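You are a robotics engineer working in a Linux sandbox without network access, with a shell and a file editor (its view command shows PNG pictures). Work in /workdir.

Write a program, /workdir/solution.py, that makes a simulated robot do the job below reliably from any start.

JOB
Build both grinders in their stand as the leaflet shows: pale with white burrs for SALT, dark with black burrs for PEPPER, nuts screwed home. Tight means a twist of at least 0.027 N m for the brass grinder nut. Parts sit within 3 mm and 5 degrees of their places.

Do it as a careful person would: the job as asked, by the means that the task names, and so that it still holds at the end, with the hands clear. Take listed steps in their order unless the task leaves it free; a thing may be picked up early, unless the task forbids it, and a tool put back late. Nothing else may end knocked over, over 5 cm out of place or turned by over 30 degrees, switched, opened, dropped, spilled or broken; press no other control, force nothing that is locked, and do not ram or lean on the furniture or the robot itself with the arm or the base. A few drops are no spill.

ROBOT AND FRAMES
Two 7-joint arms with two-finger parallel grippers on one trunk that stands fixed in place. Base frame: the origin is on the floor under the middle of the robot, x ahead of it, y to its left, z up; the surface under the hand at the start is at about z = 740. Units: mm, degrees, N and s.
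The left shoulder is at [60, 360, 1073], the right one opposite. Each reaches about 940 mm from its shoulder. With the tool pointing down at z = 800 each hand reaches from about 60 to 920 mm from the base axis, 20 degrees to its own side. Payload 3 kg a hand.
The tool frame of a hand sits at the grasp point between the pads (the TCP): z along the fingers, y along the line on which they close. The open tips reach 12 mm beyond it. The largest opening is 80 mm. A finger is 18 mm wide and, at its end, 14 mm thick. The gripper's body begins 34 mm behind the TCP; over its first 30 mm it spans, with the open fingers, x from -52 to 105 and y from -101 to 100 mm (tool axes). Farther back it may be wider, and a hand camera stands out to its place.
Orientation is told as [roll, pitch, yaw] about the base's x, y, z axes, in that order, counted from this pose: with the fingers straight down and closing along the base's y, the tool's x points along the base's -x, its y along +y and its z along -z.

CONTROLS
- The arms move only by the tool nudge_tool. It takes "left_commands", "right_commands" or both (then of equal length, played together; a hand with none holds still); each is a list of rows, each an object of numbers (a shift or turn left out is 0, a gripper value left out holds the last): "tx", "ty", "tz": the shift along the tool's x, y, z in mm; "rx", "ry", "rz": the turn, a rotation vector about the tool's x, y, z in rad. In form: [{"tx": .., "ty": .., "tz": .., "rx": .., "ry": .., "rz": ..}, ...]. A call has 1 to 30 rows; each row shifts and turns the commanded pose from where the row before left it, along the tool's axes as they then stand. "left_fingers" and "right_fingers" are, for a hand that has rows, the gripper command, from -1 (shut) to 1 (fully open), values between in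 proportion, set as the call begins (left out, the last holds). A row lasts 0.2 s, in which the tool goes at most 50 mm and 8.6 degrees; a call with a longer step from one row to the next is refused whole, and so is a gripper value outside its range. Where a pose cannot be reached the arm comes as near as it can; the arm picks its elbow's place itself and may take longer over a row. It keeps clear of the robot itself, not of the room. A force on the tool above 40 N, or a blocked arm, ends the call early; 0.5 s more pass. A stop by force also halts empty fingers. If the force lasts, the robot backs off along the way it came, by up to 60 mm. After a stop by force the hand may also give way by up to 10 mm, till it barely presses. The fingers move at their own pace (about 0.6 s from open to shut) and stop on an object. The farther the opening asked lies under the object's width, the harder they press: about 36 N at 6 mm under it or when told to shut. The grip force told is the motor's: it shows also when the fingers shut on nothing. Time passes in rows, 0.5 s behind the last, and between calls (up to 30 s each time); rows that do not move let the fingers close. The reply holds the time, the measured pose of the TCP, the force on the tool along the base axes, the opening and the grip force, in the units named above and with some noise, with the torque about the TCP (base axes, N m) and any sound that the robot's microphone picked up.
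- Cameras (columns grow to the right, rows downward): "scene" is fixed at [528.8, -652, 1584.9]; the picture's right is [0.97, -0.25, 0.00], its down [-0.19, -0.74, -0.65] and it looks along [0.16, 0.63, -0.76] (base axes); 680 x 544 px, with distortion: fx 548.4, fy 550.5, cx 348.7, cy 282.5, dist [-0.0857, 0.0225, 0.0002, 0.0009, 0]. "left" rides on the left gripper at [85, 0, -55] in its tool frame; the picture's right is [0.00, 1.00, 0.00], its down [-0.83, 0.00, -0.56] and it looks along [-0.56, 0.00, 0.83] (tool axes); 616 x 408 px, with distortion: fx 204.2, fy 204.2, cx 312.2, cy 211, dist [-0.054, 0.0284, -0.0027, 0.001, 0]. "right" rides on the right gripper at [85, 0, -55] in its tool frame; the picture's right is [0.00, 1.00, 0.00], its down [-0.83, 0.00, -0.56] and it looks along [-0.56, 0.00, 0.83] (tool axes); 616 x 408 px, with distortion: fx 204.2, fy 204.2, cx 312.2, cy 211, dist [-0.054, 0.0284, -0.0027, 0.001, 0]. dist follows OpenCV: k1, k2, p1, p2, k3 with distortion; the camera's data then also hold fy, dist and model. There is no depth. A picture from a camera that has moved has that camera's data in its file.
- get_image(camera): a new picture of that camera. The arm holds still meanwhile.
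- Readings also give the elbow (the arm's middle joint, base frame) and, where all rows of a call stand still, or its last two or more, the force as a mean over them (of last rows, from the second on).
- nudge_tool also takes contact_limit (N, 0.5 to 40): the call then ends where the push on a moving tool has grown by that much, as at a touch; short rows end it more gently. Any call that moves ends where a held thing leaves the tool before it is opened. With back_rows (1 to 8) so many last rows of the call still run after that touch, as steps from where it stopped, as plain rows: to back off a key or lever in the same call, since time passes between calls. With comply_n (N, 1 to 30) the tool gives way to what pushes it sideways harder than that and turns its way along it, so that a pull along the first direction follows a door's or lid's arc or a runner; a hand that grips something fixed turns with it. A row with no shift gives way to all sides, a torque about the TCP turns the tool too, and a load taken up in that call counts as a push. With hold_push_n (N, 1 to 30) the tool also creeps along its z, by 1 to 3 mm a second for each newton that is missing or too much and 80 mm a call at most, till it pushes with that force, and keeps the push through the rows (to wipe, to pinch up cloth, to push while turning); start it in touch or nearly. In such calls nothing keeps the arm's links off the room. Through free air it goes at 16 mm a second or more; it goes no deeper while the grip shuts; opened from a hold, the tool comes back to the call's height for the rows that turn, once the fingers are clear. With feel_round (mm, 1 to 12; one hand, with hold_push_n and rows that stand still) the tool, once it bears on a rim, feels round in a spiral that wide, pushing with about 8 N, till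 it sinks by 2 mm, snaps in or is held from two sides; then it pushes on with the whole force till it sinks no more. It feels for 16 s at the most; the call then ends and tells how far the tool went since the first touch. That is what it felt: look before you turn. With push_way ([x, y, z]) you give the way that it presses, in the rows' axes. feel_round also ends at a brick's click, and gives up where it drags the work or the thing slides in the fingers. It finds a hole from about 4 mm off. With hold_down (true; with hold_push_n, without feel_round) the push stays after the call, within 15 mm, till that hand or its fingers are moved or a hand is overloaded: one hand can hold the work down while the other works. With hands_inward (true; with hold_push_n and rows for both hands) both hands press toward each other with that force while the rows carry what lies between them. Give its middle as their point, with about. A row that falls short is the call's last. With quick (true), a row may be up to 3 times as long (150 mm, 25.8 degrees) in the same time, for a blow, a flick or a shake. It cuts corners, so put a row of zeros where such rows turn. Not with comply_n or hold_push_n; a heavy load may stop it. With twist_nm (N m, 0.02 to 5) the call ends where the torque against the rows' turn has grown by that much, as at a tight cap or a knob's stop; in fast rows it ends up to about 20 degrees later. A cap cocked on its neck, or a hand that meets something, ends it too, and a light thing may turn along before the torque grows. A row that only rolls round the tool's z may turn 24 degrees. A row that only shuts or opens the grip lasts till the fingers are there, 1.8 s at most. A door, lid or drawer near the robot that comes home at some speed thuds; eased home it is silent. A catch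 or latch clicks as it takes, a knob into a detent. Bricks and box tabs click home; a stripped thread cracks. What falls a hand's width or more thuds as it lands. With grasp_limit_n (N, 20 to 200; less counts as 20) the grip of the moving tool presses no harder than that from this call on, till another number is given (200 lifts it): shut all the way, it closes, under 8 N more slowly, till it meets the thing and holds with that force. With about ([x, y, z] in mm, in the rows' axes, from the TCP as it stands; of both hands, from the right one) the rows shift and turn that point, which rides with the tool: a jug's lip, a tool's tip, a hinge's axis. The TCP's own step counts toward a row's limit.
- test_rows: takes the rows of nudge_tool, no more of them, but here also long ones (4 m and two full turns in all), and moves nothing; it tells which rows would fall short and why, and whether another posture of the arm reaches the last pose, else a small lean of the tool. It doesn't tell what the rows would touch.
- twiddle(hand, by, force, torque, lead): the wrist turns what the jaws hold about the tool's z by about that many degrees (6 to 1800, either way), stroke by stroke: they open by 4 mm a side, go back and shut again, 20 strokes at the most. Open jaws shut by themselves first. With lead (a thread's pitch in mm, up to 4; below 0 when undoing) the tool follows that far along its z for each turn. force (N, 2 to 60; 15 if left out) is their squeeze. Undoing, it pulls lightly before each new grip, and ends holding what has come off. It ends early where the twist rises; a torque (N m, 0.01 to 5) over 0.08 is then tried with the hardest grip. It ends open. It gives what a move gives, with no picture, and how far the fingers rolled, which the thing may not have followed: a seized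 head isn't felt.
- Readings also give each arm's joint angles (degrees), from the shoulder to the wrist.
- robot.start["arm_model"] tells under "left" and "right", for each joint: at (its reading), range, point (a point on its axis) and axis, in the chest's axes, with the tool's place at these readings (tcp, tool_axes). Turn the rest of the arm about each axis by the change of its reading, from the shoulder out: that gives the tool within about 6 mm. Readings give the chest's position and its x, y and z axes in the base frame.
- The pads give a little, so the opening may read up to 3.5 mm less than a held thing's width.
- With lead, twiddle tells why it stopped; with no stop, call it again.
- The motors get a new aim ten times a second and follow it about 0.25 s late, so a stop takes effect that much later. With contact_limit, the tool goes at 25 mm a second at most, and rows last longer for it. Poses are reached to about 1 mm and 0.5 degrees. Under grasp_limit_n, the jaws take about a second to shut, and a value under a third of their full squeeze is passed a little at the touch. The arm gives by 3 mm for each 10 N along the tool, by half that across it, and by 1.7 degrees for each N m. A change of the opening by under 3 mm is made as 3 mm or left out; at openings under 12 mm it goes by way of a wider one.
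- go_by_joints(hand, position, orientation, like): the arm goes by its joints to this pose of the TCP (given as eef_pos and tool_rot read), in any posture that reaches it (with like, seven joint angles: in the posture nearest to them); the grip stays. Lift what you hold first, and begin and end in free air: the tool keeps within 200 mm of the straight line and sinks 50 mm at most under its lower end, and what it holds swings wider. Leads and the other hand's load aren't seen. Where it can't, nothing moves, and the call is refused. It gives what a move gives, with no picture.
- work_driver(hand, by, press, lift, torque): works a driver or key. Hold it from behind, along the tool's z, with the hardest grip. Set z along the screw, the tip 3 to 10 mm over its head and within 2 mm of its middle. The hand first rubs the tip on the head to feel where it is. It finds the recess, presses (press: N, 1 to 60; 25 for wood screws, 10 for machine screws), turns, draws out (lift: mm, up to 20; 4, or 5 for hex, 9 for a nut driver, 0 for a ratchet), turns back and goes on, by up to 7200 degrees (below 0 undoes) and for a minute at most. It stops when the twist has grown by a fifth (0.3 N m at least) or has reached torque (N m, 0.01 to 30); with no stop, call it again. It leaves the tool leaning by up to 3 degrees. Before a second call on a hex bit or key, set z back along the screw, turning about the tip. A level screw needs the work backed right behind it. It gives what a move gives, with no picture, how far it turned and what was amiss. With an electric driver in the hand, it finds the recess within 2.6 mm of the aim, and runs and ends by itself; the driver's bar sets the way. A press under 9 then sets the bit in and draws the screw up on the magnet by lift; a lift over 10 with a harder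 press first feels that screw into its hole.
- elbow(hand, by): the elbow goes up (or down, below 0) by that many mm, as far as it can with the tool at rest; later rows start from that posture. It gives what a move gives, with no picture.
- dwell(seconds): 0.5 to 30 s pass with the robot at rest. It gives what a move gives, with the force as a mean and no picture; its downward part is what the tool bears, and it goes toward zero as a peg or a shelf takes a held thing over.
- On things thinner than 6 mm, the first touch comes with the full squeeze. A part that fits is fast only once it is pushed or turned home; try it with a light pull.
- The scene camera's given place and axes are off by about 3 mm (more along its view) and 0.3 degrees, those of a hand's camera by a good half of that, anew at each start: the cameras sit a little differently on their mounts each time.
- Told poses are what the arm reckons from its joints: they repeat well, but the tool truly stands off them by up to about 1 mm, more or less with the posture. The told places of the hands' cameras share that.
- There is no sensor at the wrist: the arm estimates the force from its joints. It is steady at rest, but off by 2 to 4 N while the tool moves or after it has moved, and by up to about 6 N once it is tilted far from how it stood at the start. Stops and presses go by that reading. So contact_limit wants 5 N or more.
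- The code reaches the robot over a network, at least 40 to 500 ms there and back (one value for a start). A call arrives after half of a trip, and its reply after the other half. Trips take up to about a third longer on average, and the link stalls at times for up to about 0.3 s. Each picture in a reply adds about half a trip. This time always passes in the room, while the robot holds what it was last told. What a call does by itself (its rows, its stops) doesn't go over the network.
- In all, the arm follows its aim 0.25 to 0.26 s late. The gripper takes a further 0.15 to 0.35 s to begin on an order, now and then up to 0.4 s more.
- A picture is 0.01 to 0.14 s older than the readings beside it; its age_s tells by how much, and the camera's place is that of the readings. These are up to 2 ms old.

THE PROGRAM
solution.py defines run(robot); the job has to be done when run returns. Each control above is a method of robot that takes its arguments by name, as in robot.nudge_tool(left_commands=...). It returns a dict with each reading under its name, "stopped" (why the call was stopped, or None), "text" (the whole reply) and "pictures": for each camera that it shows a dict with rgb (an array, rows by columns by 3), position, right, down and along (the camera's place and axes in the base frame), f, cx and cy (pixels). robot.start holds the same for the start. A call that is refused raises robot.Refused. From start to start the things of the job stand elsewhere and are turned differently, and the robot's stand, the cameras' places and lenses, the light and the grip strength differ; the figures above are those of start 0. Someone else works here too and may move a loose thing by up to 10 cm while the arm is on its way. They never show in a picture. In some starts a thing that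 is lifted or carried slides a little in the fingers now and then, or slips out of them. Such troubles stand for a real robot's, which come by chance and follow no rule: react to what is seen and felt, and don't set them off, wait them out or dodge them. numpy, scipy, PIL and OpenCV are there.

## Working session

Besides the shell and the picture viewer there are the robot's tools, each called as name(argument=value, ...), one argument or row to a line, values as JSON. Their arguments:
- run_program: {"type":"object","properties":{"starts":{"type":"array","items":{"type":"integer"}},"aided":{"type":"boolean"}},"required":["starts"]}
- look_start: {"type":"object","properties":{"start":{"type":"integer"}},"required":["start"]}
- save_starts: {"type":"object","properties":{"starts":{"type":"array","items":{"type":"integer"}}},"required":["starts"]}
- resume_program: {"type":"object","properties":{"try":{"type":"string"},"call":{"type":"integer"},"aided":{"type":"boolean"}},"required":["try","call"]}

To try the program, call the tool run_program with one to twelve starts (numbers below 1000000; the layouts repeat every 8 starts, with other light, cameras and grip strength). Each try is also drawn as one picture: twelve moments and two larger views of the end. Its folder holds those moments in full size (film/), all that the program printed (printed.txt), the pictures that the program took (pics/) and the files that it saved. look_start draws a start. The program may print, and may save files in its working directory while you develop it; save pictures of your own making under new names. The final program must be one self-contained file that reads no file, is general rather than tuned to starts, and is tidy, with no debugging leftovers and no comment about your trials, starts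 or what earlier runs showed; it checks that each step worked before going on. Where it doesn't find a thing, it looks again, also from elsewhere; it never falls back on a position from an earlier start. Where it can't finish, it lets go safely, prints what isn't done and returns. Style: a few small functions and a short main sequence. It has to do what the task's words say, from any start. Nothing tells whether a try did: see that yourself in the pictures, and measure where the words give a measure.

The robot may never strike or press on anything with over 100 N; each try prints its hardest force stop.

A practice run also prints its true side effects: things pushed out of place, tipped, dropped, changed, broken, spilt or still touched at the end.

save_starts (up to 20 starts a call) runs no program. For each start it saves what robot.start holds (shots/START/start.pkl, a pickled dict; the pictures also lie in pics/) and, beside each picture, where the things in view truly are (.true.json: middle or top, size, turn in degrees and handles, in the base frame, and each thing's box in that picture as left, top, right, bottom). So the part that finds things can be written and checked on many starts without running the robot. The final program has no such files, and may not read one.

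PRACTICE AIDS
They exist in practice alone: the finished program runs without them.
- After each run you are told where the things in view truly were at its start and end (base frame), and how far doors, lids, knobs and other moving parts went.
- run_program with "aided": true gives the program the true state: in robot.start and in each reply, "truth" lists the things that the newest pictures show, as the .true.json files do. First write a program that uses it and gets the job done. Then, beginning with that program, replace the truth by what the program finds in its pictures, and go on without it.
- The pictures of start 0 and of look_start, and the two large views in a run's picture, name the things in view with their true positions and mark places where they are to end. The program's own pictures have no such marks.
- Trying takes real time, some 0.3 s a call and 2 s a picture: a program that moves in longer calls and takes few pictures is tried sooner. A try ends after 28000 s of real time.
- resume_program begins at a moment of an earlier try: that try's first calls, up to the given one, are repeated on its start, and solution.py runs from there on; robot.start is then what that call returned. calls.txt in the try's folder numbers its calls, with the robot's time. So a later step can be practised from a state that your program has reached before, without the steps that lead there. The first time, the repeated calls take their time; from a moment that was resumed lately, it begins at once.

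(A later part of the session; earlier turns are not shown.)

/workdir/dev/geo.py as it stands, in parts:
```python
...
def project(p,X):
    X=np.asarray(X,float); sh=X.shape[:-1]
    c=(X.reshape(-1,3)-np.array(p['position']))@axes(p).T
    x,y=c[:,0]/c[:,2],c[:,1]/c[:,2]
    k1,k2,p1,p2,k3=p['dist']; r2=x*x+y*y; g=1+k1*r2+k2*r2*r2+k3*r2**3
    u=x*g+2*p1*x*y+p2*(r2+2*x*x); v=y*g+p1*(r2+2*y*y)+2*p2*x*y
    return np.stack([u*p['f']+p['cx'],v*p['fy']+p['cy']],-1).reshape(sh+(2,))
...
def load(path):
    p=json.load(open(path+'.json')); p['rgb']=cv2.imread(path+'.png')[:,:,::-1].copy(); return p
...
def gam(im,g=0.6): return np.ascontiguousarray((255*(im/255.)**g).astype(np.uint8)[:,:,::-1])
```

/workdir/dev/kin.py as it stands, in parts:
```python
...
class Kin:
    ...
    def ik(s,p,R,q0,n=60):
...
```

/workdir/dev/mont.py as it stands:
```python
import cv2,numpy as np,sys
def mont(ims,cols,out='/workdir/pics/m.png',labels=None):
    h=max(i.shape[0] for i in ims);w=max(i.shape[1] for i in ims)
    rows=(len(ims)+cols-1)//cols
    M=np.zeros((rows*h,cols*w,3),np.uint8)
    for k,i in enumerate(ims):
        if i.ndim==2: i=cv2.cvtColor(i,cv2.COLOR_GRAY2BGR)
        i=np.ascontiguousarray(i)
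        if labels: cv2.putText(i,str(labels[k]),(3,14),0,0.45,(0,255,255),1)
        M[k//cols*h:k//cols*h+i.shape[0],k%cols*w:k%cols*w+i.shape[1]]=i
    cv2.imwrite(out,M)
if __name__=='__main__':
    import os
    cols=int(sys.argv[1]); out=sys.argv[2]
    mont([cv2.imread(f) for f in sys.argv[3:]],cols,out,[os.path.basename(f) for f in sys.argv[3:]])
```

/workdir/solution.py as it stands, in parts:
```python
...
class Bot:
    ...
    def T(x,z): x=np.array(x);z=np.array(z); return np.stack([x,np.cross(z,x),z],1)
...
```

run_program(
  starts=[0],
  aided=true,
)

```text
start 0: the program ran to its end; ended at 27 s after 18 calls; force stops 0; side effects: none; picture: runs/017_start0/film.png
truly, at the start (base frame, mm): grinder stand middle [774.0, -31.0, 751.0], turned -74.0 degrees; grinder foot middle [640.0, 118.0, 751.0], turned -84.0 degrees; white burr shaft middle [861.0, -310.0, 818.0], turned -86.0 degrees; white burr ring middle [654.0, 252.0, 749.0], turned -58.0 degrees; grinder spring middle [829.0, 127.0, 751.0], turned -107.0 degrees; pale grinder body middle [895.0, 302.0, 785.0], turned -94.0 degrees; pale grinder crown middle [784.0, 278.0, 759.0], turned -73.0 degrees; grinder foot middle [646.0, -42.0, 751.0], turned -58.0 degrees; black burr shaft middle [856.0, -240.0, 818.0], turned -86.0 degrees; black burr ring middle [632.0, -233.0, 749.0], turned -67.0 degrees; grinder spring middle [809.0, -176.0, 751.0], turned -97.0 degrees; dark grinder body middle [813.0, 193.0, 785.0], turned -80.0 degrees; dark grinder crown middle [707.0, -288.0, 759.0], turned -72.0 degrees; brass grinder nut middle [886.0, 370.0, 748.0], turned -130.0 degrees; brass grinder nut middle [752.0, -381.0, 748.0], turned -68.0 degrees; shaft block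 middle [858.0, -275.0, 749.0], turned -86.0 degrees
truly, at the end (base frame, mm): grinder stand middle [774.0, -31.0, 751.0], turned -74.0 degrees; grinder foot middle [640.0, 118.0, 751.0], turned -84.0 degrees; white burr shaft middle [861.0, -310.0, 818.0], turned -86.0 degrees; white burr ring middle [654.0, 252.0, 749.0], turned -58.0 degrees; grinder spring middle [829.0, 127.0, 751.0], turned -107.0 degrees; pale grinder body middle [895.0, 302.0, 785.0], turned -94.0 degrees; pale grinder crown middle [784.0, 278.0, 759.0], turned -73.0 degrees; grinder foot middle [646.0, -42.0, 751.0], turned -58.0 degrees; black burr shaft middle [856.0, -240.0, 818.0], turned -86.0 degrees; black burr ring middle [632.0, -233.0, 749.0], turned -67.0 degrees; grinder spring middle [809.0, -176.0, 751.0], turned -97.0 degrees; dark grinder body middle [813.0, 193.0, 785.0], turned -80.0 degrees; dark grinder crown middle [707.0, -288.0, 759.0], turned -72.0 degrees; brass grinder nut middle [886.0, 370.0, 748.0], turned -130.0 degrees; brass grinder nut middle [752.0, -381.0, 748.0], turned -68.0 degrees; shaft block middle [858.0, -275.0, 749.0], turned -86.0 degrees
tilt': 0, 'foot_top_z': [740.0, 758.0]}], 'pictures': {}}
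{'stopped': None, 'text': 'every row is in reach', 'every row is in reach': '', 'truth': [{'name': 'grinder stand', 'centre': [774.0, -31.0, 751.0], 'size': [210.0, 88.0, 22.0], 'yaw': -74.0, 'tilt': 0, 'foot_top_z': [740.0, 762.0]}, {'name': 'grinder foot', 'centre': [640.0, 118.0, 751.0], 'size': [54.0, 54.0, 22.0], 'yaw': -84.0, 'tilt': 0, 'foot_top_z': [740.0, 762.0]}, {'name': 'white burr shaft', 'centre': [861.0, -310.0, 818.0], 'size': [24.0, 24.0, 143.0], 'yaw': -86.0, 'tilt': 0, 'foot_top_z': [747.0, 890.0]}, {'name': 'white burr ring', 'centre': [654.0, 252.0, 749.0], 'size': [34.0, 34.0, 18.0], 'yaw': -58.0, 'tilt': 0, 'foot_top_z': [740.0, 758.0]}, {'name': 'grinder spring', 'centre': [829.0, 127.0, 751.0], 'size': [14.0, 14.0, 22.0], 'yaw': -107.0, 'tilt': 0, 'foot_top_z': [740.0, 762.0]}, {'name': 'pale grinder body', 'centre': [895.0, 302.0, 785.0], 'size': [54.0, 54.0, 90.0], 'yaw': -94.0, 'tilt': 0, 'foot_top_z': [740.0, 830.0]}, {'name': 'pale grinder crown', 'centre': [784.0, 278.0, 759.0], 'size': [52.0, 52.0, 39.0], 'yaw': -73.0, 'tilt': 0, 'foot_top_z': [740.0, 779.0]}, {'name': 'grinder foot', 'centre': [646.0, -42.0, 751.0], 'size': [54.0, 54.0, 22.0], 'yaw': -58.0, 'tilt': 0, 'foot_top_z': [740.0, 762.0]}, {'name': 'black burr shaft', 'centre': [856.0, -240.0, 818.0], 'size': [24.0, 24.0, 143.0], 'yaw': -86.0, 'tilt': 0, 'foot_top_z': [747.0, 890.0]}, {'name': 'black burr ring', 'centre': [632.0, -233.0, 749.0], 'size': [34.0, 34.0, 18.0], 'yaw': -67.0, 'tilt': 0, 'foot_top_z': [740.0, 758.0]}, {'name': 'grinder spring', 'centre': [809.0, -176.0, 751.0], 'size': [14.0, 14.0, 22.0], 'yaw': -97.0, 'tilt': 0, 'foot_top_z': [740.0, 762.0]}, {'name': 'dark grinder body', 'centre': [813.0, 193.0, 785.0], 'size': [54.0, 54.0, 90.0], 'yaw': -80.0, 'tilt':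 0, 'foot_top_z': [740.0, 830.0]}, {'name': 'dark grinder crown', 'centre': [707.0, -288.0, 759.0], 'size': [52.0, 52.0, 39.0], 'yaw': -72.0, 'tilt': 0, 'foot_top_z': [740.0, 779.0]}, {'name': 'brass grinder nut', 'centre': [886.0, 370.0, 748.0], 'size': [20.0, 20.0, 17.0], 'yaw': -130.0, 'tilt': 0, 'foot_top_z': [740.0, 757.0]}, {'name': 'brass grinder nut', 'centre': [752.0, -381.0, 748.0], 'size': [20.0, 20.0, 17.0], 'yaw': -68.0, 'tilt': 0, 'foot_top_z': [740.0, 757.0]}, {'name': 'shaft block', 'centre': [858.0, -275.0, 749.0], 'size': [130.0, 52.0, 18.0], 'yaw': -86.0, 'tilt': 0, 'foot_top_z': [740.0, 758.0]}], 'pictures': {}}
```

```bash
cd /workdir; cut -c1-420 runs/017_start0/printed.txt; python - <<'EOF'
import sys; sys.path.insert(0,'dev')
from geo import *; from mont import mont
out=pickle.load(open('runs/017_start0/hand.pkl','rb'))
ims=[]
for pp,(p,R) in out:
    al=np.array(pp['along']); k=int(np.argmax(np.abs(R.T@al))); a,c=[i for i in range(3) if i!=k]
    res=2; ga=np.arange(-140,140,1/res); gc=np.arange(-240,40,1/res) if c==2 else np.arange(-140,140,1/res)
    X=p+ga[None,:,None]*R[:,a]+gc[:,None,None]*R[:,c]+(-50*R[:,2] if k==2 else 0)
    uv=project(pp,X).astype(np.float32); im=gam(cv2.remap(pp['rgb'],uv[...,0],uv[...,1],cv2.INTER_CUBIC),0.8)
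    for v in range(-100,101,50):
        x=int((v+140)*res); cv2.line(im,(x,0),(x,559),(0,255,0),1); cv2.putText(im,'xyz'[a]+str(v),(x+2,550),0,0.4,(0,255,255),1)
    for v in range(-200,140,50):
        y=int((v-gc[0])*res); cv2.line(im,(0,y),(559,y),(0,255,0),1); cv2.putText(im,'xyz'[c]+str(v),(2,y-2),0,0.4,(0,255,255),1)
    ims.append(im)
mont(ims[:6],3,'pics/m.png'); mont(ims[6:] or ims[:1],2,'pics/a.png'); print(len(ims))
EOF
```

```text
joints t 4.2 [655.5, -404.0, 1265.0] err [0.1 0.1 0.3] [-90.2, -40.4, 75.5] F [-2.0, -0.4, -0.7] M [-0.08, 0.25, 0.21] w 80.1 0.0 None
[58.2, -30.3, -55.0, 129.7, -144.8, 36.1, 74.5]
joints t 9.0 [655.4, -404.4, 1264.4] err [ 0.  -0.3 -0.3] [90.0, 40.4, -104.5] F [-1.1, -0.1, -1.7] M [-0.05, -0.29, 0.17] w 80.1 0.1 None
[38.7, -20.5, -39.3, 127.7, -147.1, 29.1, -92.4]
joints t 11.8 [655.3, -404.0, 1264.3] err [-0.1  0.1 -0.4] [90.3, -49.7, -104.9] F [-1.7, -1.3, -1.7] M [-0.08, -0.23, 0.16] w 80.1 0.0 None
[16.5, -16.3, -19.2, 126.5, -149.9, 25.6, -172.8]
joints t 16.2 [655.4, -404.2, 1264.3] err [ 0.  -0.1 -0.4] [-90.2, 49.8, 75.1] F [-2.3, -0.2, -1.1] M [0.03, -0.07, 0.18] w 80.1 0.1 None
[66.6, -38.3, -60.5, 131.0, -144.5, 41.0, -23.9]
joints t 20.1 [585.4, -432.8, 1225.8] err [-0.4  0.4 -0.1] [49.8, -0.1, 165.4] F [-0.6, 1.0, -1.1] M [-0.37, -0.02, 0.25] w 80.1 0.0 None
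[16.5, 2.4, -7.6, 99.5, -44.9, 99.6, -155.6]
joints t 24.5 [586.2, -433.4, 1225.8] err [ 0.4 -0.2 -0.1] [-49.8, 0.0, -14.4] F [-0.5, 1.3, -2.0] M [-0.51, 0.21, 0.16] w 80.1 0.0 None
[-98.0, -51.5, 77.1, 103.0, 0.8, 82.2, -9.0]
refused it found no way there; nothing moved
refused it found no way there; nothing moved
joints t 26.6 [550.0, -199.8, 1040.3] err [0.  0.2 0.3] [0.0, -0.2, 0.2] F [-0.6, 0.4, 0.0] M [-0.29, -0.08, -0.05] w 80.1 0.0 None
[-65.0, -21.3, 78.7, 126.6, 24.3, 60.0, 0.0]
{'stopped': None, 'text': 'right hand would fall short: row 1 (row 1: the arm is stretched; short by 67.0 mm and 0.0 degrees; no clear posture reaches the last pose from here)', 'right hand would fall short': 'row 1 (row 1: the arm is stretched; short by 67.0 mm and 0.0 degrees; no clear posture reaches the last pose from here)', 'truth': [{'name': 'grinder stand', 'centre': [774.0, -31.0, 751.0], 'size': [210.0, 88.
{'stopped': None, 'text': 'every row is in reach', 'every row is in reach': '', 'truth': [{'name': 'grinder stand', 'centre': [774.0, -31.0, 751.0], 'size': [210.0, 88.0, 22.0], 'yaw': -74.0, 'tilt': 0, 'foot_top_z': [740.0, 762.0]}, {'name': 'grinder foot', 'centre': [640.0, 118.0, 751.0], 'size': [54.0, 54.0, 22.0], 'yaw': -84.0, 'tilt': 0, 'foot_top_z': [740.0, 762.0]}, {'name': 'white burr shaft', 'centre': [861.
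{'stopped': None, 'text': 'every row is in reach', 'every row is in reach': '', 'truth': [{'name': 'grinder stand', 'centre': [774.0, -31.0, 751.0], 'size': [210.0, 88.0, 22.0], 'yaw': -74.0, 'tilt': 0, 'foot_top_z': [740.0, 762.0]}, {'name': 'grinder foot', 'centre': [640.0, 118.0, 751.0], 'size': [54.0, 54.0, 22.0], 'yaw': -84.0, 'tilt': 0, 'foot_top_z': [740.0, 762.0]}, {'name': 'white burr shaft', 'centre': [861.
6
```

View /workdir/pics/m.png

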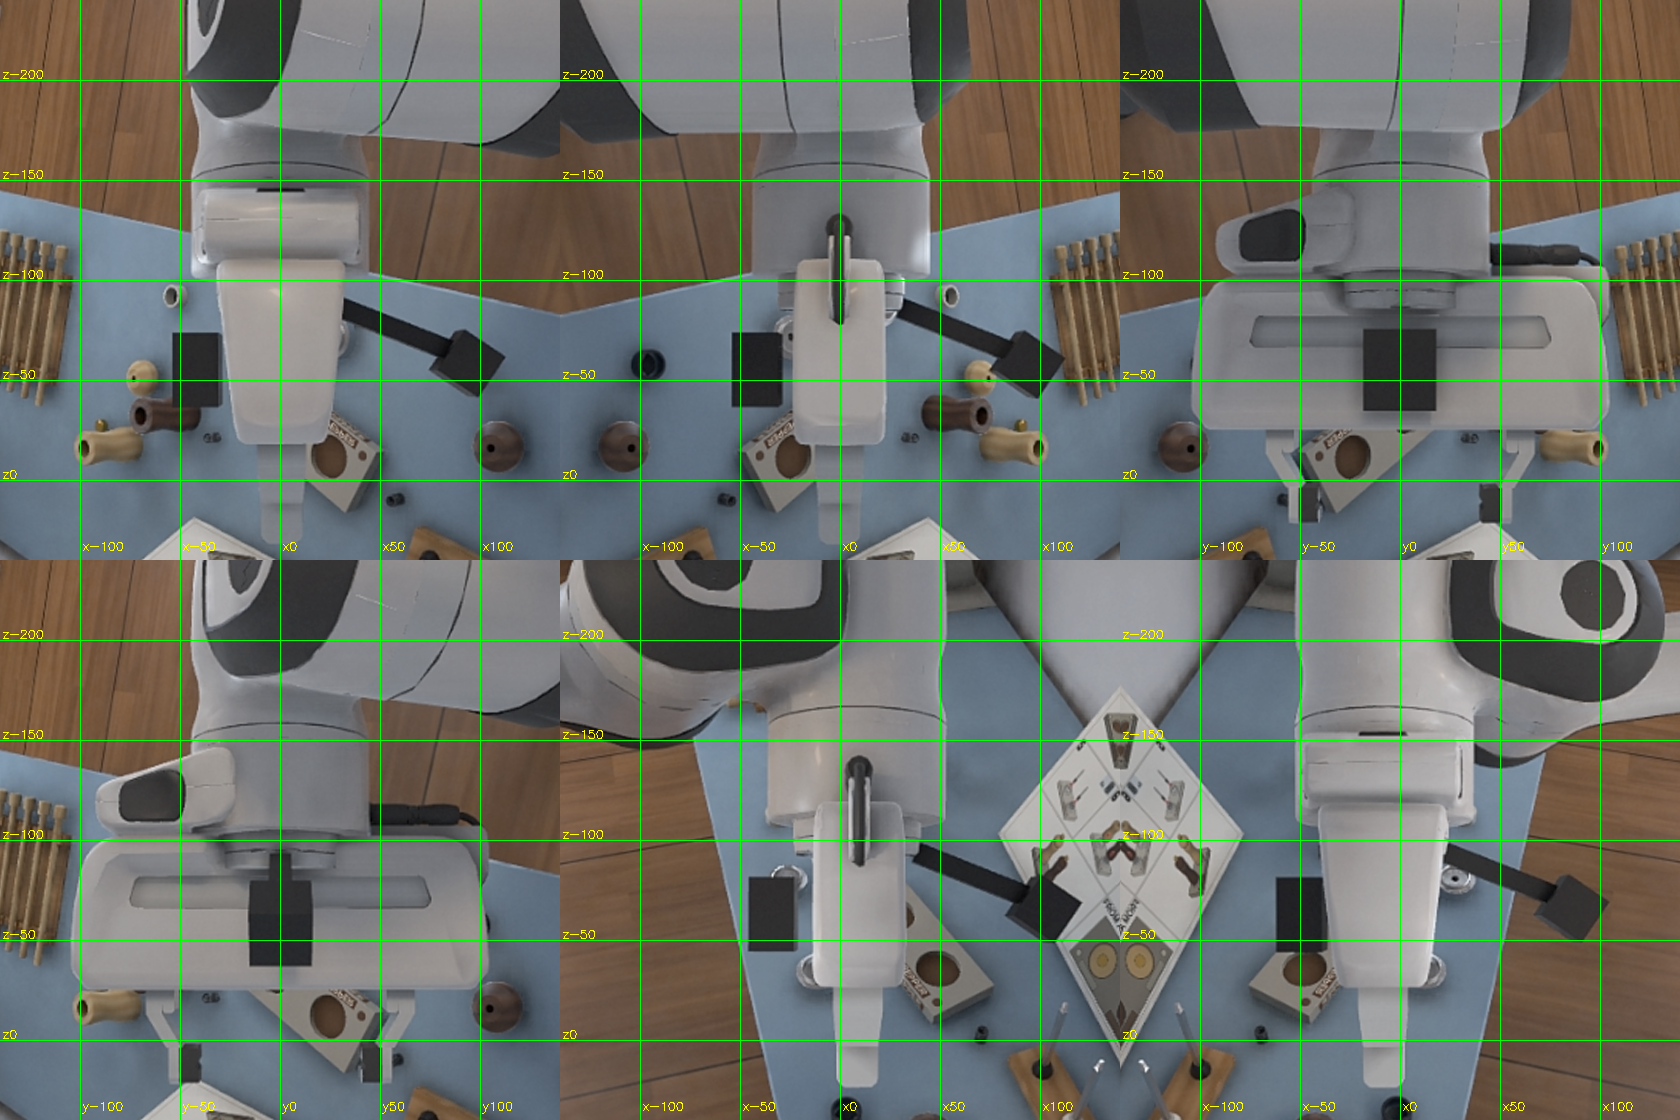

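```bash
cd /workdir; python - <<'EOF'
import pickle,numpy as np
s=pickle.load(open('shots/0/start.pkl','rb'))
for h in ('left','right'):
    print(h); 
    for k,v in s['arm_model'][h].items(): print('  ',k,v)
print([k for k in s])
print(s['text'][:1500])
EOF
```

```text
left
   at [7.54, -0.3, 2.28, 116.41, 0.04, 63.9, 9.82]
   range [[-164.0, 164.0], [-99.0, 99.0], [-164.0, 164.0], [6.0, 174.0], [-164.0, 164.0], [-33.0, 179.0], [-209.0, 119.0]]
   point [[60.0, 360.0, 0.0], [60.0, 360.0, 0.0], [58.4, 360.2, 316.0], [139.6, 346.1, 316.4], [515.2, 281.1, 221.5], [515.2, 281.1, 221.5], [601.9, 266.1, 114.5]]
   axis [[0.0, 0.0, -1.0], [0.1313, 0.9913, 0.0], [0.0052, -0.0007, -1.0], [0.1706, 0.9853, 0.0002], [-0.8848, 0.1531, 0.4401], [0.1704, 0.9854, -0.0004], [0.0001, 0.0004, 1.0]]
   slides [False, False, False, False, False, False, False]
   tcp [601.9, 266.1, 14.5]
   tool_axes [[-1.0, -0.0002, 0.0001], [-0.0002, 1.0, -0.0004], [-0.0001, -0.0004, -1.0]]
right
   at [13.22, -4.46, 5.05, 127.97, 0.48, 56.5, 18.0]
   range [[-164.0, 164.0], [-99.0, 99.0], [-164.0, 164.0], [6.0, 174.0], [-164.0, 164.0], [-33.0, 179.0], [-209.0, 119.0]]
   point [[60.0, -360.0, 0.0], [60.0, -360.0, 0.0], [36.1, -365.6, 315.0], [114.2, -339.8, 321.4], [461.8, -226.2, 178.1], [461.8, -226.2, 178.1], [545.4, -199.0, 71.1]]
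   axis [[0.0, 0.0, 1.0], [-0.2287, 0.9735, 0.0], [-0.0756, -0.0178, 0.997], [-0.3133, 0.9496, -0.0068], [0.7928, 0.2576, -0.5523], [-0.3089, 0.9511, 0.0002], [-0.0005, 0.0, -1.0]]
   slides [False, False, False, False, False, False, False]
   tcp [545.3, -199.0, -28.9]
   tool_axes [[-1.0, 0.0002, 0.0005], [0.0002, 1.0, 0.0], [-0.0005, 0.0, -1.0]]
['stopped', 'text', 't', 'left_eef_pos', 'left_tool_rot', 'left_contact_force', 'left_moment', 'left_grip_width', 'left_gripper_force', 'left_joint angles', 'left_elbow', 'right_eef_pos', 'right_tool_rot', 'right_contact_force', 'right_moment', 'right_grip_width', 'right_gripper_force', 'right_joint angles', 'right_elbow', 'chest position', 'chest axes', 'pictures', 'arm_model']
t: 0.0
left_eef_pos: [602.2, 265.8, 1087.5]
left_tool_rot: [0.0, 0.0, 0.0]
left_contact_force: [0.0, 0.0, 0.0]
left_moment: [0.0, 0.0, 0.0]
left_grip_width: 80.1
left_gripper_force: 0.1
left_joint angles: [7.5, -0.3, 2.3, 116.4, 0.0, 63.9, 9.8]
left_elbow: [139.8, 346.1, 1388.8]
right_eef_pos: [545.2, -199.3, 1044.1]
right_tool_rot: [0.0, 0.0, 0.0]
right_contact_force: [0.0, 0.0, 0.0]
right_moment: [0.0, 0.0, 0.0]
right_grip_width: 80.1
right_gripper_force: 0.0
right_joint angles: [13.2, -4.5, 5.1, 128.0, 0.5, 56.5, 18.0]
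right_elbow: [113.9, -340.1, 1394.2]
chest position: [-0.0, 0.1, 1073.2]
chest axes: [[1.0, -0.0004, 0.0], [0.0004, 1.0, 0.0], [0.0, 0.0, 1.0]]
```

```bash
cd /workdir; cat > dev/plan0.py <<'EOF'
import sys; sys.path.insert(0,'/workdir/dev')
from kin import *
import itertools
s=pickle.load(open('/workdir/shots/0/start.pkl','rb'))
K={h:Kin(s['arm_model'][h],np.array([0,0,1073.])) for h in ('left','right')}
SG={'left':1,'right':-1}
def frame(ph,th): return Rot.from_euler('ZY',[ph,-th],degrees=True).as_matrix()@np.diag([1.,-1,-1])
def box(x,y,z,st=9):
    ax=[np.linspace(a,b,int(abs(b-a)/st)+2) for a,b in (x,y,z)]
    P=np.stack(np.meshgrid(*ax,indexing='ij'),-1); m=np.ones(P.shape[:3],bool); m[1:-1,1:-1,1:-1]=False
    return P[m]
def hand(w):
    B=[box((-22,22),(-103,103),(-34,-65),12),box((-31,31),(-103,103),(-65,-103),20),box((-52,-28),(-17,17),(-37,-73)),box((78,110),(-15,15),(-43,-78)),box((30,80),(-6,6),(-60,-90)),
       box((-45,45),(-92,92),(-103,-175),25),box((-75,75),(-75,75),(-175,-260),30)]
    for g in (1,-1):
        B+= [box((-9,9),(g*w/2,g*(w/2+14)),(12,-8)),box((-11,11),(g*(w/2+6),g*(w/2+27)),(-8,-34))]
    return np.vstack(B)
def clear(P,obs):
    d=np.hypot(P[:,None,0]-obs[:,0],P[:,None,1]-obs[:,1])-obs[:,2]; v=P[:,None,2]-obs[:,3]
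    return np.maximum(d,v).min()
def radial(h,p): return np.degrees(np.arctan2(p[1]-360*SG[h],p[0]-60))
def reach(h,p,ph,th):
    k=K[h]; sg=SG[h]; r=radial(h,p)
    q=np.radians([-sg*r,40,0,80,0,60-th*.7,np.clip(-180+sg*(ph-r),-205,115)])
    q,e=k.ik(np.array(p,float),frame(ph,th),q,40)
    return e<1
def slab(c,yaw,L,W,top):
    a=np.radians(yaw);u=np.array([np.cos(a),np.sin(a)]);v=np.array([-u[1],u[0]])
    return [[*(np.array(c[:2])+i*u+j*v),10,top] for i in np.linspace(-L/2+8,L/2-8,L//14) for j in np.linspace(-W/2+8,W/2-8,W//14)]
D={'foot':(27,22,22,754,range(0,35,5)),'shaft':(5,150,125,752,range(0,50,5)),'ring':(17,18,17,858,range(0,45,5)),'spring':(7,22,19,856,range(0,45,5)),'body':(27,90,85,770,[45,50]),'crown':(26,39,23,853,range(0,45,5)),'nut':(10,17,18,893,range(0,45,5))}
OPEN={'foot':72,'shaft':30,'ring':52,'spring':32,'body':70,'crown':70,'nut':38}
def run(L,verbose=True):
    st=L['stand']; a=np.radians(st[2]); pk=[np.array(st[:2])+g*48*np.array([np.cos(a),np.sin(a)]) for g in (-1,1)]
    fixed=slab(st,st[2],210,88,762)+slab(L['block'],L['block'][2],130,52,758)+[[x,y,20,740+x-955] for x in range(975,1100,25) for y in range(-280,240,25)]
    left={k:v for k,v in L.items() if k not in('stand','block')}; top=[0,0]; worst=99
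    for kind in D:
        r,hh,dz,seat,leans=D[kind]
        for i in ((1,0) if kind=='body' else (0,1)):
            p=left.pop((kind,i)); h='left' if p[1]>pk[0][1]*.5+pk[1][1]*.5 else 'right'
            obs=fixed+[[v[0],v[1],D[k[0]][0],740+D[k[0]][1]] for k,v in left.items()]
            stack=lambda j:[[*pk[j],27,top[j]]]+([[*pk[j],8,902]] if kind not in('foot',) and not(kind=='shaft' and (i==0 or j==i)) else [])
            o1=np.array(obs+stack(0)+stack(1)); o2=np.array(obs+stack(1-i)); H=hand(OPEN[kind])
            def best(p,th,o):
                c=[]
                for d in range(-25,200,10):
                    ph=radial(h,p)+SG[h]*d; P=H@frame(ph,th).T+p
                    if P[:,2].min()<742: continue
                    c.append((min(clear(P,o),15)-abs(d)*.01,ph))
                for sc,ph in sorted(c,reverse=True):
                    if sc<-5: break
                    if reach(h,p,ph,th) and reach(h,[p[0],p[1],950],ph,th): return sc,ph-radial(h,p)
                return -99,0
            res=[]
            for th in sorted(leans,key=lambda t:abs(t-25)):
                a1=best(np.array([p[0],p[1],740+dz]),th,o1); a2=best(np.array([*pk[i],seat+dz]),th,o2)
                res.append((min(a1[0],a2[0])-abs(th-25)*.05,th,a1,a2))
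                if res[-1][0]>13: break
            b=max(res); worst=min(worst,b[0])
            if verbose or b[0]<5: print(f'  {kind:7s}{i} {h:6s} lean {b[1]:3d} pick {b[2][0]:5.1f} {b[2][1]:5.0f}  place {b[3][0]:5.1f} {b[3][1]:5.0f}',np.round(p[:2]))
            top[i]={'foot':776,'shaft':785,'ring':788,'spring':788,'body':860,'crown':892,'nut':910}[kind]
    return worst
NM={'grinder stand':'stand','shaft block':'block','grinder foot L':('foot',0),'grinder foot R':('foot',1),'white burr shaft':('shaft',0),'black burr shaft':('shaft',1),'white burr ring':('ring',0),'black burr ring':('ring',1),
 'grinder spring L':('spring',0),'grinder spring R':('spring',1),'pale grinder body':('body',0),'dark grinder body':('body',1),'pale grinder crown':('crown',0),'dark grinder crown':('crown',1),'brass grinder nut L':('nut',0),'brass grinder nut R':('nut',1)}
T=pickle.load(open('/workdir/dev/layouts.pkl','rb'))
def layout(s):
    L={v:(*T[k][s]['centre'][:2],T[k][s]['yaw']) for k,v in NM.items() if s in T[k]}
    L.setdefault('block',(901,-207,-93)); return L
if __name__=='__main__':
    for s in range(8): print(s); print('worst',run(layout(s)))
EOF
time python dev/plan0.py
```

```text
0
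  foot   0 left   lean   0 pick  14.9     5  place   1.9     5 [640. 118.]
  foot   1 right  lean   0 pick  14.9     5  place   1.9     5 [646. -42.]
  shaft  0 right  lean  25 pick  14.8    15  place  14.9     5 [ 861. -310.]
  shaft  1 right  lean  25 pick  14.9     5  place  14.8    15 [ 856. -240.]
  ring   0 left   lean  25 pick  14.9     5  place  14.9     5 [654. 252.]
  ring   1 right  lean  25 pick  14.9     5  place  14.8    15 [ 632. -233.]
  spring 0 left   lean  15 pick   5.9    75  place  14.9     5 [829. 127.]
  spring 1 right  lean   5 pick  14.3   -65  place  14.8    25 [ 809. -176.]
  body   1 left   lean  45 pick  14.9     5  place  14.3    65 [813. 193.]
  body   0 left   lean  45 pick  14.9     5  place  14.9     5 [895. 302.]
  crown  0 left   lean  25 pick  14.9     5  place  14.9     5 [784. 278.]
  crown  1 right  lean  25 pick  14.9     5  place  14.8    25 [ 707. -288.]
  nut    0 left   lean  25 pick  14.9     5  place  14.9     5 [886. 370.]
  nut    1 right  lean  25 pick  14.9     5  place  14.9     5 [ 752. -381.]
worst 0.7
1
  foot   0 left   lean   0 pick  14.8   -15  place   1.9     5 [665. 177.]
  foot   1 right  lean   0 pick  14.9     5  place   1.9     5 [ 626. -187.]
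  shaft  0 right  lean  25 pick  14.9     5  place  14.9     5 [ 856. -281.]
  shaft  1 right  lean  25 pick  14.9     5  place  14.9     5 [ 861. -211.]
  ring   0 left   lean  20 pick  14.9     5  place  14.8   -25 [681. 270.]
  ring   1 right  lean  25 pick  14.8   -25  place  14.9     5 [ 693. -197.]
  spring 0 left   lean  35 pick   6.8     5  place  14.8   -25 [813. 178.]
  spring 1 right  lean  25 pick  14.8    15  place  14.9     5 [ 775. -186.]
  body   1 left   lean  45 pick  14.9     5  place  14.8    15 [880. 205.]
  body   0 left   lean  45 pick  14.9     5  place  14.3   -25 [902. 324.]
  crown  0 left   lean  25 pick  14.9     5  place  14.8   -25 [746. 245.]
  crown  1 right  lean  25 pick  14.9     5  place  14.9     5 [ 725. -281.]
  nut    0 left   lean  25 pick  14.9     5  place  14.9     5 [634. 282.]
  nut    1 right  lean  25 pick  14.9     5  place  14.9     5 [ 675. -379.]
worst 0.7
2
  foot   0 left   lean   0 pick  14.9     5  place   1.9     5 [627. 104.]
  foot   1 right  lean   0 pick  14.9     5  place   1.9     5 [ 641. -180.]
  shaft  0 right  lean  25 pick  14.9     5  place  14.9     5 [ 852. -321.]
  shaft  1 right  lean  25 pick  14.9     5  place  14.9     5 [ 860. -251.]
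  ring   0 left   lean  25 pick  14.9     5  place  14.8   -25 [672. 284.]
  ring   1 right  lean  25 pick  14.9     5  place  14.9     5 [ 715. -317.]
  spring 0 left   lean   5 pick  13.9   105  place  14.7    35 [806. 140.]
  spring 1 right  lean  10 pick  14.2   -85  place  14.9     5 [ 774. -176.]
  body   1 left   lean  45 pick  14.8    25  place  14.8    15 [882. 238.]
  body   0 left   lean  45 pick  14.9     5  place  14.8   -25 [916. 318.]
  crown  0 left   lean  25 pick  14.9     5  place  14.8   -25 [747. 248.]
  crown  1 right  lean  25 pick  14.9     5  place  14.9     5 [ 751. -239.]
  nut    0 left   lean  25 pick  14.9     5  place  14.9     5 [684. 372.]
  nut    1 right  lean  25 pick  14.9     5  place  14.9     5 [ 627. -342.]
worst 0.7
3
  foot   0 left   lean   0 pick  14.9     5  place   1.9     5 [624. 141.]
  foot   1 right  lean   0 pick  14.9     5  place   1.9     5 [628. -90.]
  shaft  0 right  lean  25 pick  14.9     5  place  14.9     5 [ 899. -242.]
  shaft  1 right  lean  25 pick  14.9     5  place  14.8    15 [ 903. -172.]
  ring   0 left   lean  25 pick  14.9     5  place  14.9     5 [716. 293.]
  ring   1 right  lean  25 pick  14.8    15  place  14.8    15 [ 696. -254.]
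  spring 0 left   lean  25 pick  14.9     5  place  14.9     5 [682. 161.]
  spring 1 right  lean  25 pick  14.9     5  place  14.8    15 [ 719. -210.]
  body   1 left   lean  45 pick  14.9     5  place  14.3    65 [892. 138.]
  body   0 left   lean  45 pick  14.9     5  place  14.9     5 [941. 271.]
  crown  0 left   lean  25 pick  14.9     5  place  14.9     5 [844. 216.]
  crown  1 right  lean  25 pick  14.9     5  place  14.8    25 [ 801. -259.]
  nut    0 left   lean  25 pick  14.9     5  place  14.9     5 [686. 369.]
  nut    1 right  lean  25 pick  14.9     5  place  14.9     5 [ 738. -390.]
worst 0.7
4
  foot   0 left   lean  15 pick  14.7    35  place   0.0     5 [697. 143.]
  foot   1 right  lean   0 pick  14.8   -25  place   1.9     5 [ 654. -128.]
  shaft  0 right  lean  25 pick  14.8    15  place  14.9     5 [ 864. -289.]
  shaft  1 right  lean  25 pick  14.9     5  place  14.9     5 [ 865. -219.]
  ring   0 left   lean  25 pick  14.9     5  place  14.8   -15 [633. 185.]
  ring   1 right  lean   5 pick  13.5    25  place  14.9     5 [ 643. -224.]
  spring 0 left   lean  25 pick  14.9     5  place  14.8   -15 [670.  88.]
  spring 1 right  lean  25 pick  14.9     5  place  14.9     5 [ 684. -192.]
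  body   1 left   lean  45 pick  14.9     5  place  14.8    25 [855. 249.]
  body   0 left   lean  45 pick  14.9     5  place  14.8   -25 [945. 263.]
  crown  0 left   lean  25 pick  14.9     5  place  14.8   -15 [748. 289.]
  crown  1 right  lean  25 pick  14.9     5  place  14.9     5 [ 742. -258.]
  nut    0 left   lean  25 pick  14.9     5  place  14.9     5 [792. 399.]
  nut    1 right  lean  25 pick  14.9     5  place  14.9     5 [ 640. -280.]
worst -0.4704813213915486
5
  foot   0 left   lean   0 pick  14.9    -5  place   1.9     5 [638. 165.]
  foot   1 right  lean   0 pick  14.9     5  place   1.9     5 [ 624. -183.]
  shaft  0 right  lean  25 pick  14.9     5  place  14.9     5 [ 882. -197.]
  shaft  1 right  lean  25 pick  14.9     5  place  14.8    15 [ 887. -127.]
  ring   0 left   lean  25 pick  14.9     5  place  14.9     5 [620. 236.]
  ring   1 right  lean  25 pick  14.7    25  place  14.8    15 [ 800. -182.]
  spring 0 left   lean  10 pick  13.9   105  place  14.9     5 [793. 160.]
  spring 1 right  lean  25 pick  14.8   -15  place  14.8    15 [ 718. -186.]
  body   1 left   lean  45 pick  14.8    25  place  14.3    65 [859. 238.]
  body   0 left   lean  45 pick  14.9     5  place  14.9     5 [861. 341.]
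  crown  0 left   lean  25 pick  14.8    15  place  14.9     5 [763. 289.]
  crown  1 right  lean  25 pick  14.9     5  place  14.8    25 [ 762. -290.]
  nut    0 left   lean  25 pick  14.9     5  place  14.9     5 [725. 222.]
  nut    1 right  lean  25 pick  14.9     5  place  14.9     5 [ 799. -387.]
worst 0.7
6
  foot   0 left   lean  10 pick  14.6    45  place   0.6     5 [682.  97.]
  foot   1 left   lean  25 pick  14.9     5  place  -0.7     5 [651. -44.]
  shaft  0 right  lean  25 pick  14.9     5  place  14.9     5 [ 898. -236.]
  shaft  1 right  lean  25 pick  14.9     5  place  14.9     5 [ 899. -166.]
  ring   0 left   lean  25 pick  14.9     5  place  14.9    -5 [621. 222.]
  ring   1 right  lean  25 pick  14.9     5  place  14.9     5 [ 600. -201.]
  spring 0 left   lean  30 pick   4.1   -15  place  14.9    -5 [776. 208.]
  spring 1 right  lean  15 pick  13.8  -125  place  14.9     5 [ 730. -221.]
  body   1 left   lean  45 pick  14.9     5  place  14.7    35 [837. 167.]
  body   0 left   lean  45 pick  14.9     5  place  14.9    -5 [887. 310.]
  crown  0 left   lean  25 pick  14.9     5  place  14.9    -5 [694. 192.]
  crown  1 right  lean  25 pick  14.9     5  place  14.9     5 [ 684. -278.]
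  nut    0 left   lean  25 pick  14.9     5  place  14.9     5 [643. 359.]
  nut    1 right  lean  25 pick  14.9     5  place  14.9     5 [ 787. -398.]
worst -0.7292578001061429
7
  foot   0 left   lean   5 pick  14.9     5  place   1.2     5 [630. 120.]
  foot   1 right  lean   0 pick  14.8   -25  place   1.9     5 [ 641. -142.]
  shaft  0 right  lean  30 pick  13.3    25  place  14.9     5 [ 889. -323.]
  shaft  1 right  lean  25 pick  14.9     5  place  14.9     5 [ 867. -257.]
  ring   0 left   lean  25 pick  14.9     5  place  14.9     5 [690. 238.]
  ring   1 right  lean  25 pick  14.8   -15  place  14.8    15 [ 684. -215.]
  spring 0 left   lean  40 pick  10.9    65  place  14.9     5 [818. 222.]
  spring 1 right  lean  10 pick  14.1   -95  place  14.8    25 [ 800. -206.]
  body   1 left   lean  45 pick  14.6    45  place  14.4    55 [890. 216.]
  body   0 left   lean  45 pick  14.9     5  place  14.9     5 [854. 316.]
  crown  0 left   lean  25 pick  14.9     5  place  14.9     5 [772. 286.]
  crown  1 right  lean  25 pick  14.9     5  place  14.8    25 [ 778. -263.]
  nut    0 left   lean  25 pick  14.9     5  place  14.9     5 [660. 312.]
  nut    1 right  lean  25 pick  14.9     5  place  14.9     5 [ 625. -257.]
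worst 0.2112619381701506
real	0m56.596s
user	0m39.361s
sys	0m17.367s
```

```bash
cd /workdir; df -h . | tail -1; du -sh runs; python - <<'EOF'
import json,glob
z=set()
for f in glob.glob('shots/*/pics/*.true.json'):
    for t in json.load(open(f))['things']: z.add((t['name'],tuple(t['foot_top_z']),t['tilt']))
for a in sorted(z): print(a)
EOF
python dev/mont.py 3 pics/m.png runs/003_start0/pics/*_left.png 2>/dev/null; ls runs/003_start0/pics runs/004_start0/pics | grep png | tr '\n' ' '
```

```text
/dev/vda        252G  1.6G   80G   2% /
140M	runs
('black burr ring', (740.0, 758.0), 0)
('black burr shaft', (747.0, 890.0), 0)
('brass grinder nut', (740.0, 757.0), 0)
('dark grinder body', (740.0, 830.0), 0)
('dark grinder crown', (740.0, 779.0), 0)
('drying rack arm', (749.0, 771.0), 90)
('grinder foot', (740.0, 762.0), 0)
('grinder spring', (740.0, 762.0), 0)
('grinder stand', (740.0, 762.0), 0)
('pale grinder body', (740.0, 830.0), 0)
('pale grinder crown', (740.0, 779.0), 0)
('shaft block', (740.0, 758.0), 0)
('white burr ring', (740.0, 758.0), 0)
('white burr shaft', (747.0, 890.0), 0)
000_left.png 000_right.png 000_scene.png 003_right.png 005_right.png 008_right.png 010_right.png 012_right.png 014_right.png 016_right.png 021_right.png 026_right.png 030_right.png 035_right.png 040_right.png 045_right.png 050_right.png 056_left.png 060_left.png 065_left.png 069_left.png 000_left.png 000_right.png 000_scene.png 026_right.png 028_right.png 030_right.png 037_right.png 039_right.png 041_right.png 043_right.png 046_right.png 048_right.png 050_right.png 052_right.png 054_right.png 057_right.png 059_right.png 061_right.png 063_right.png 066_right.png 068_right.png 069_scene.png 
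```

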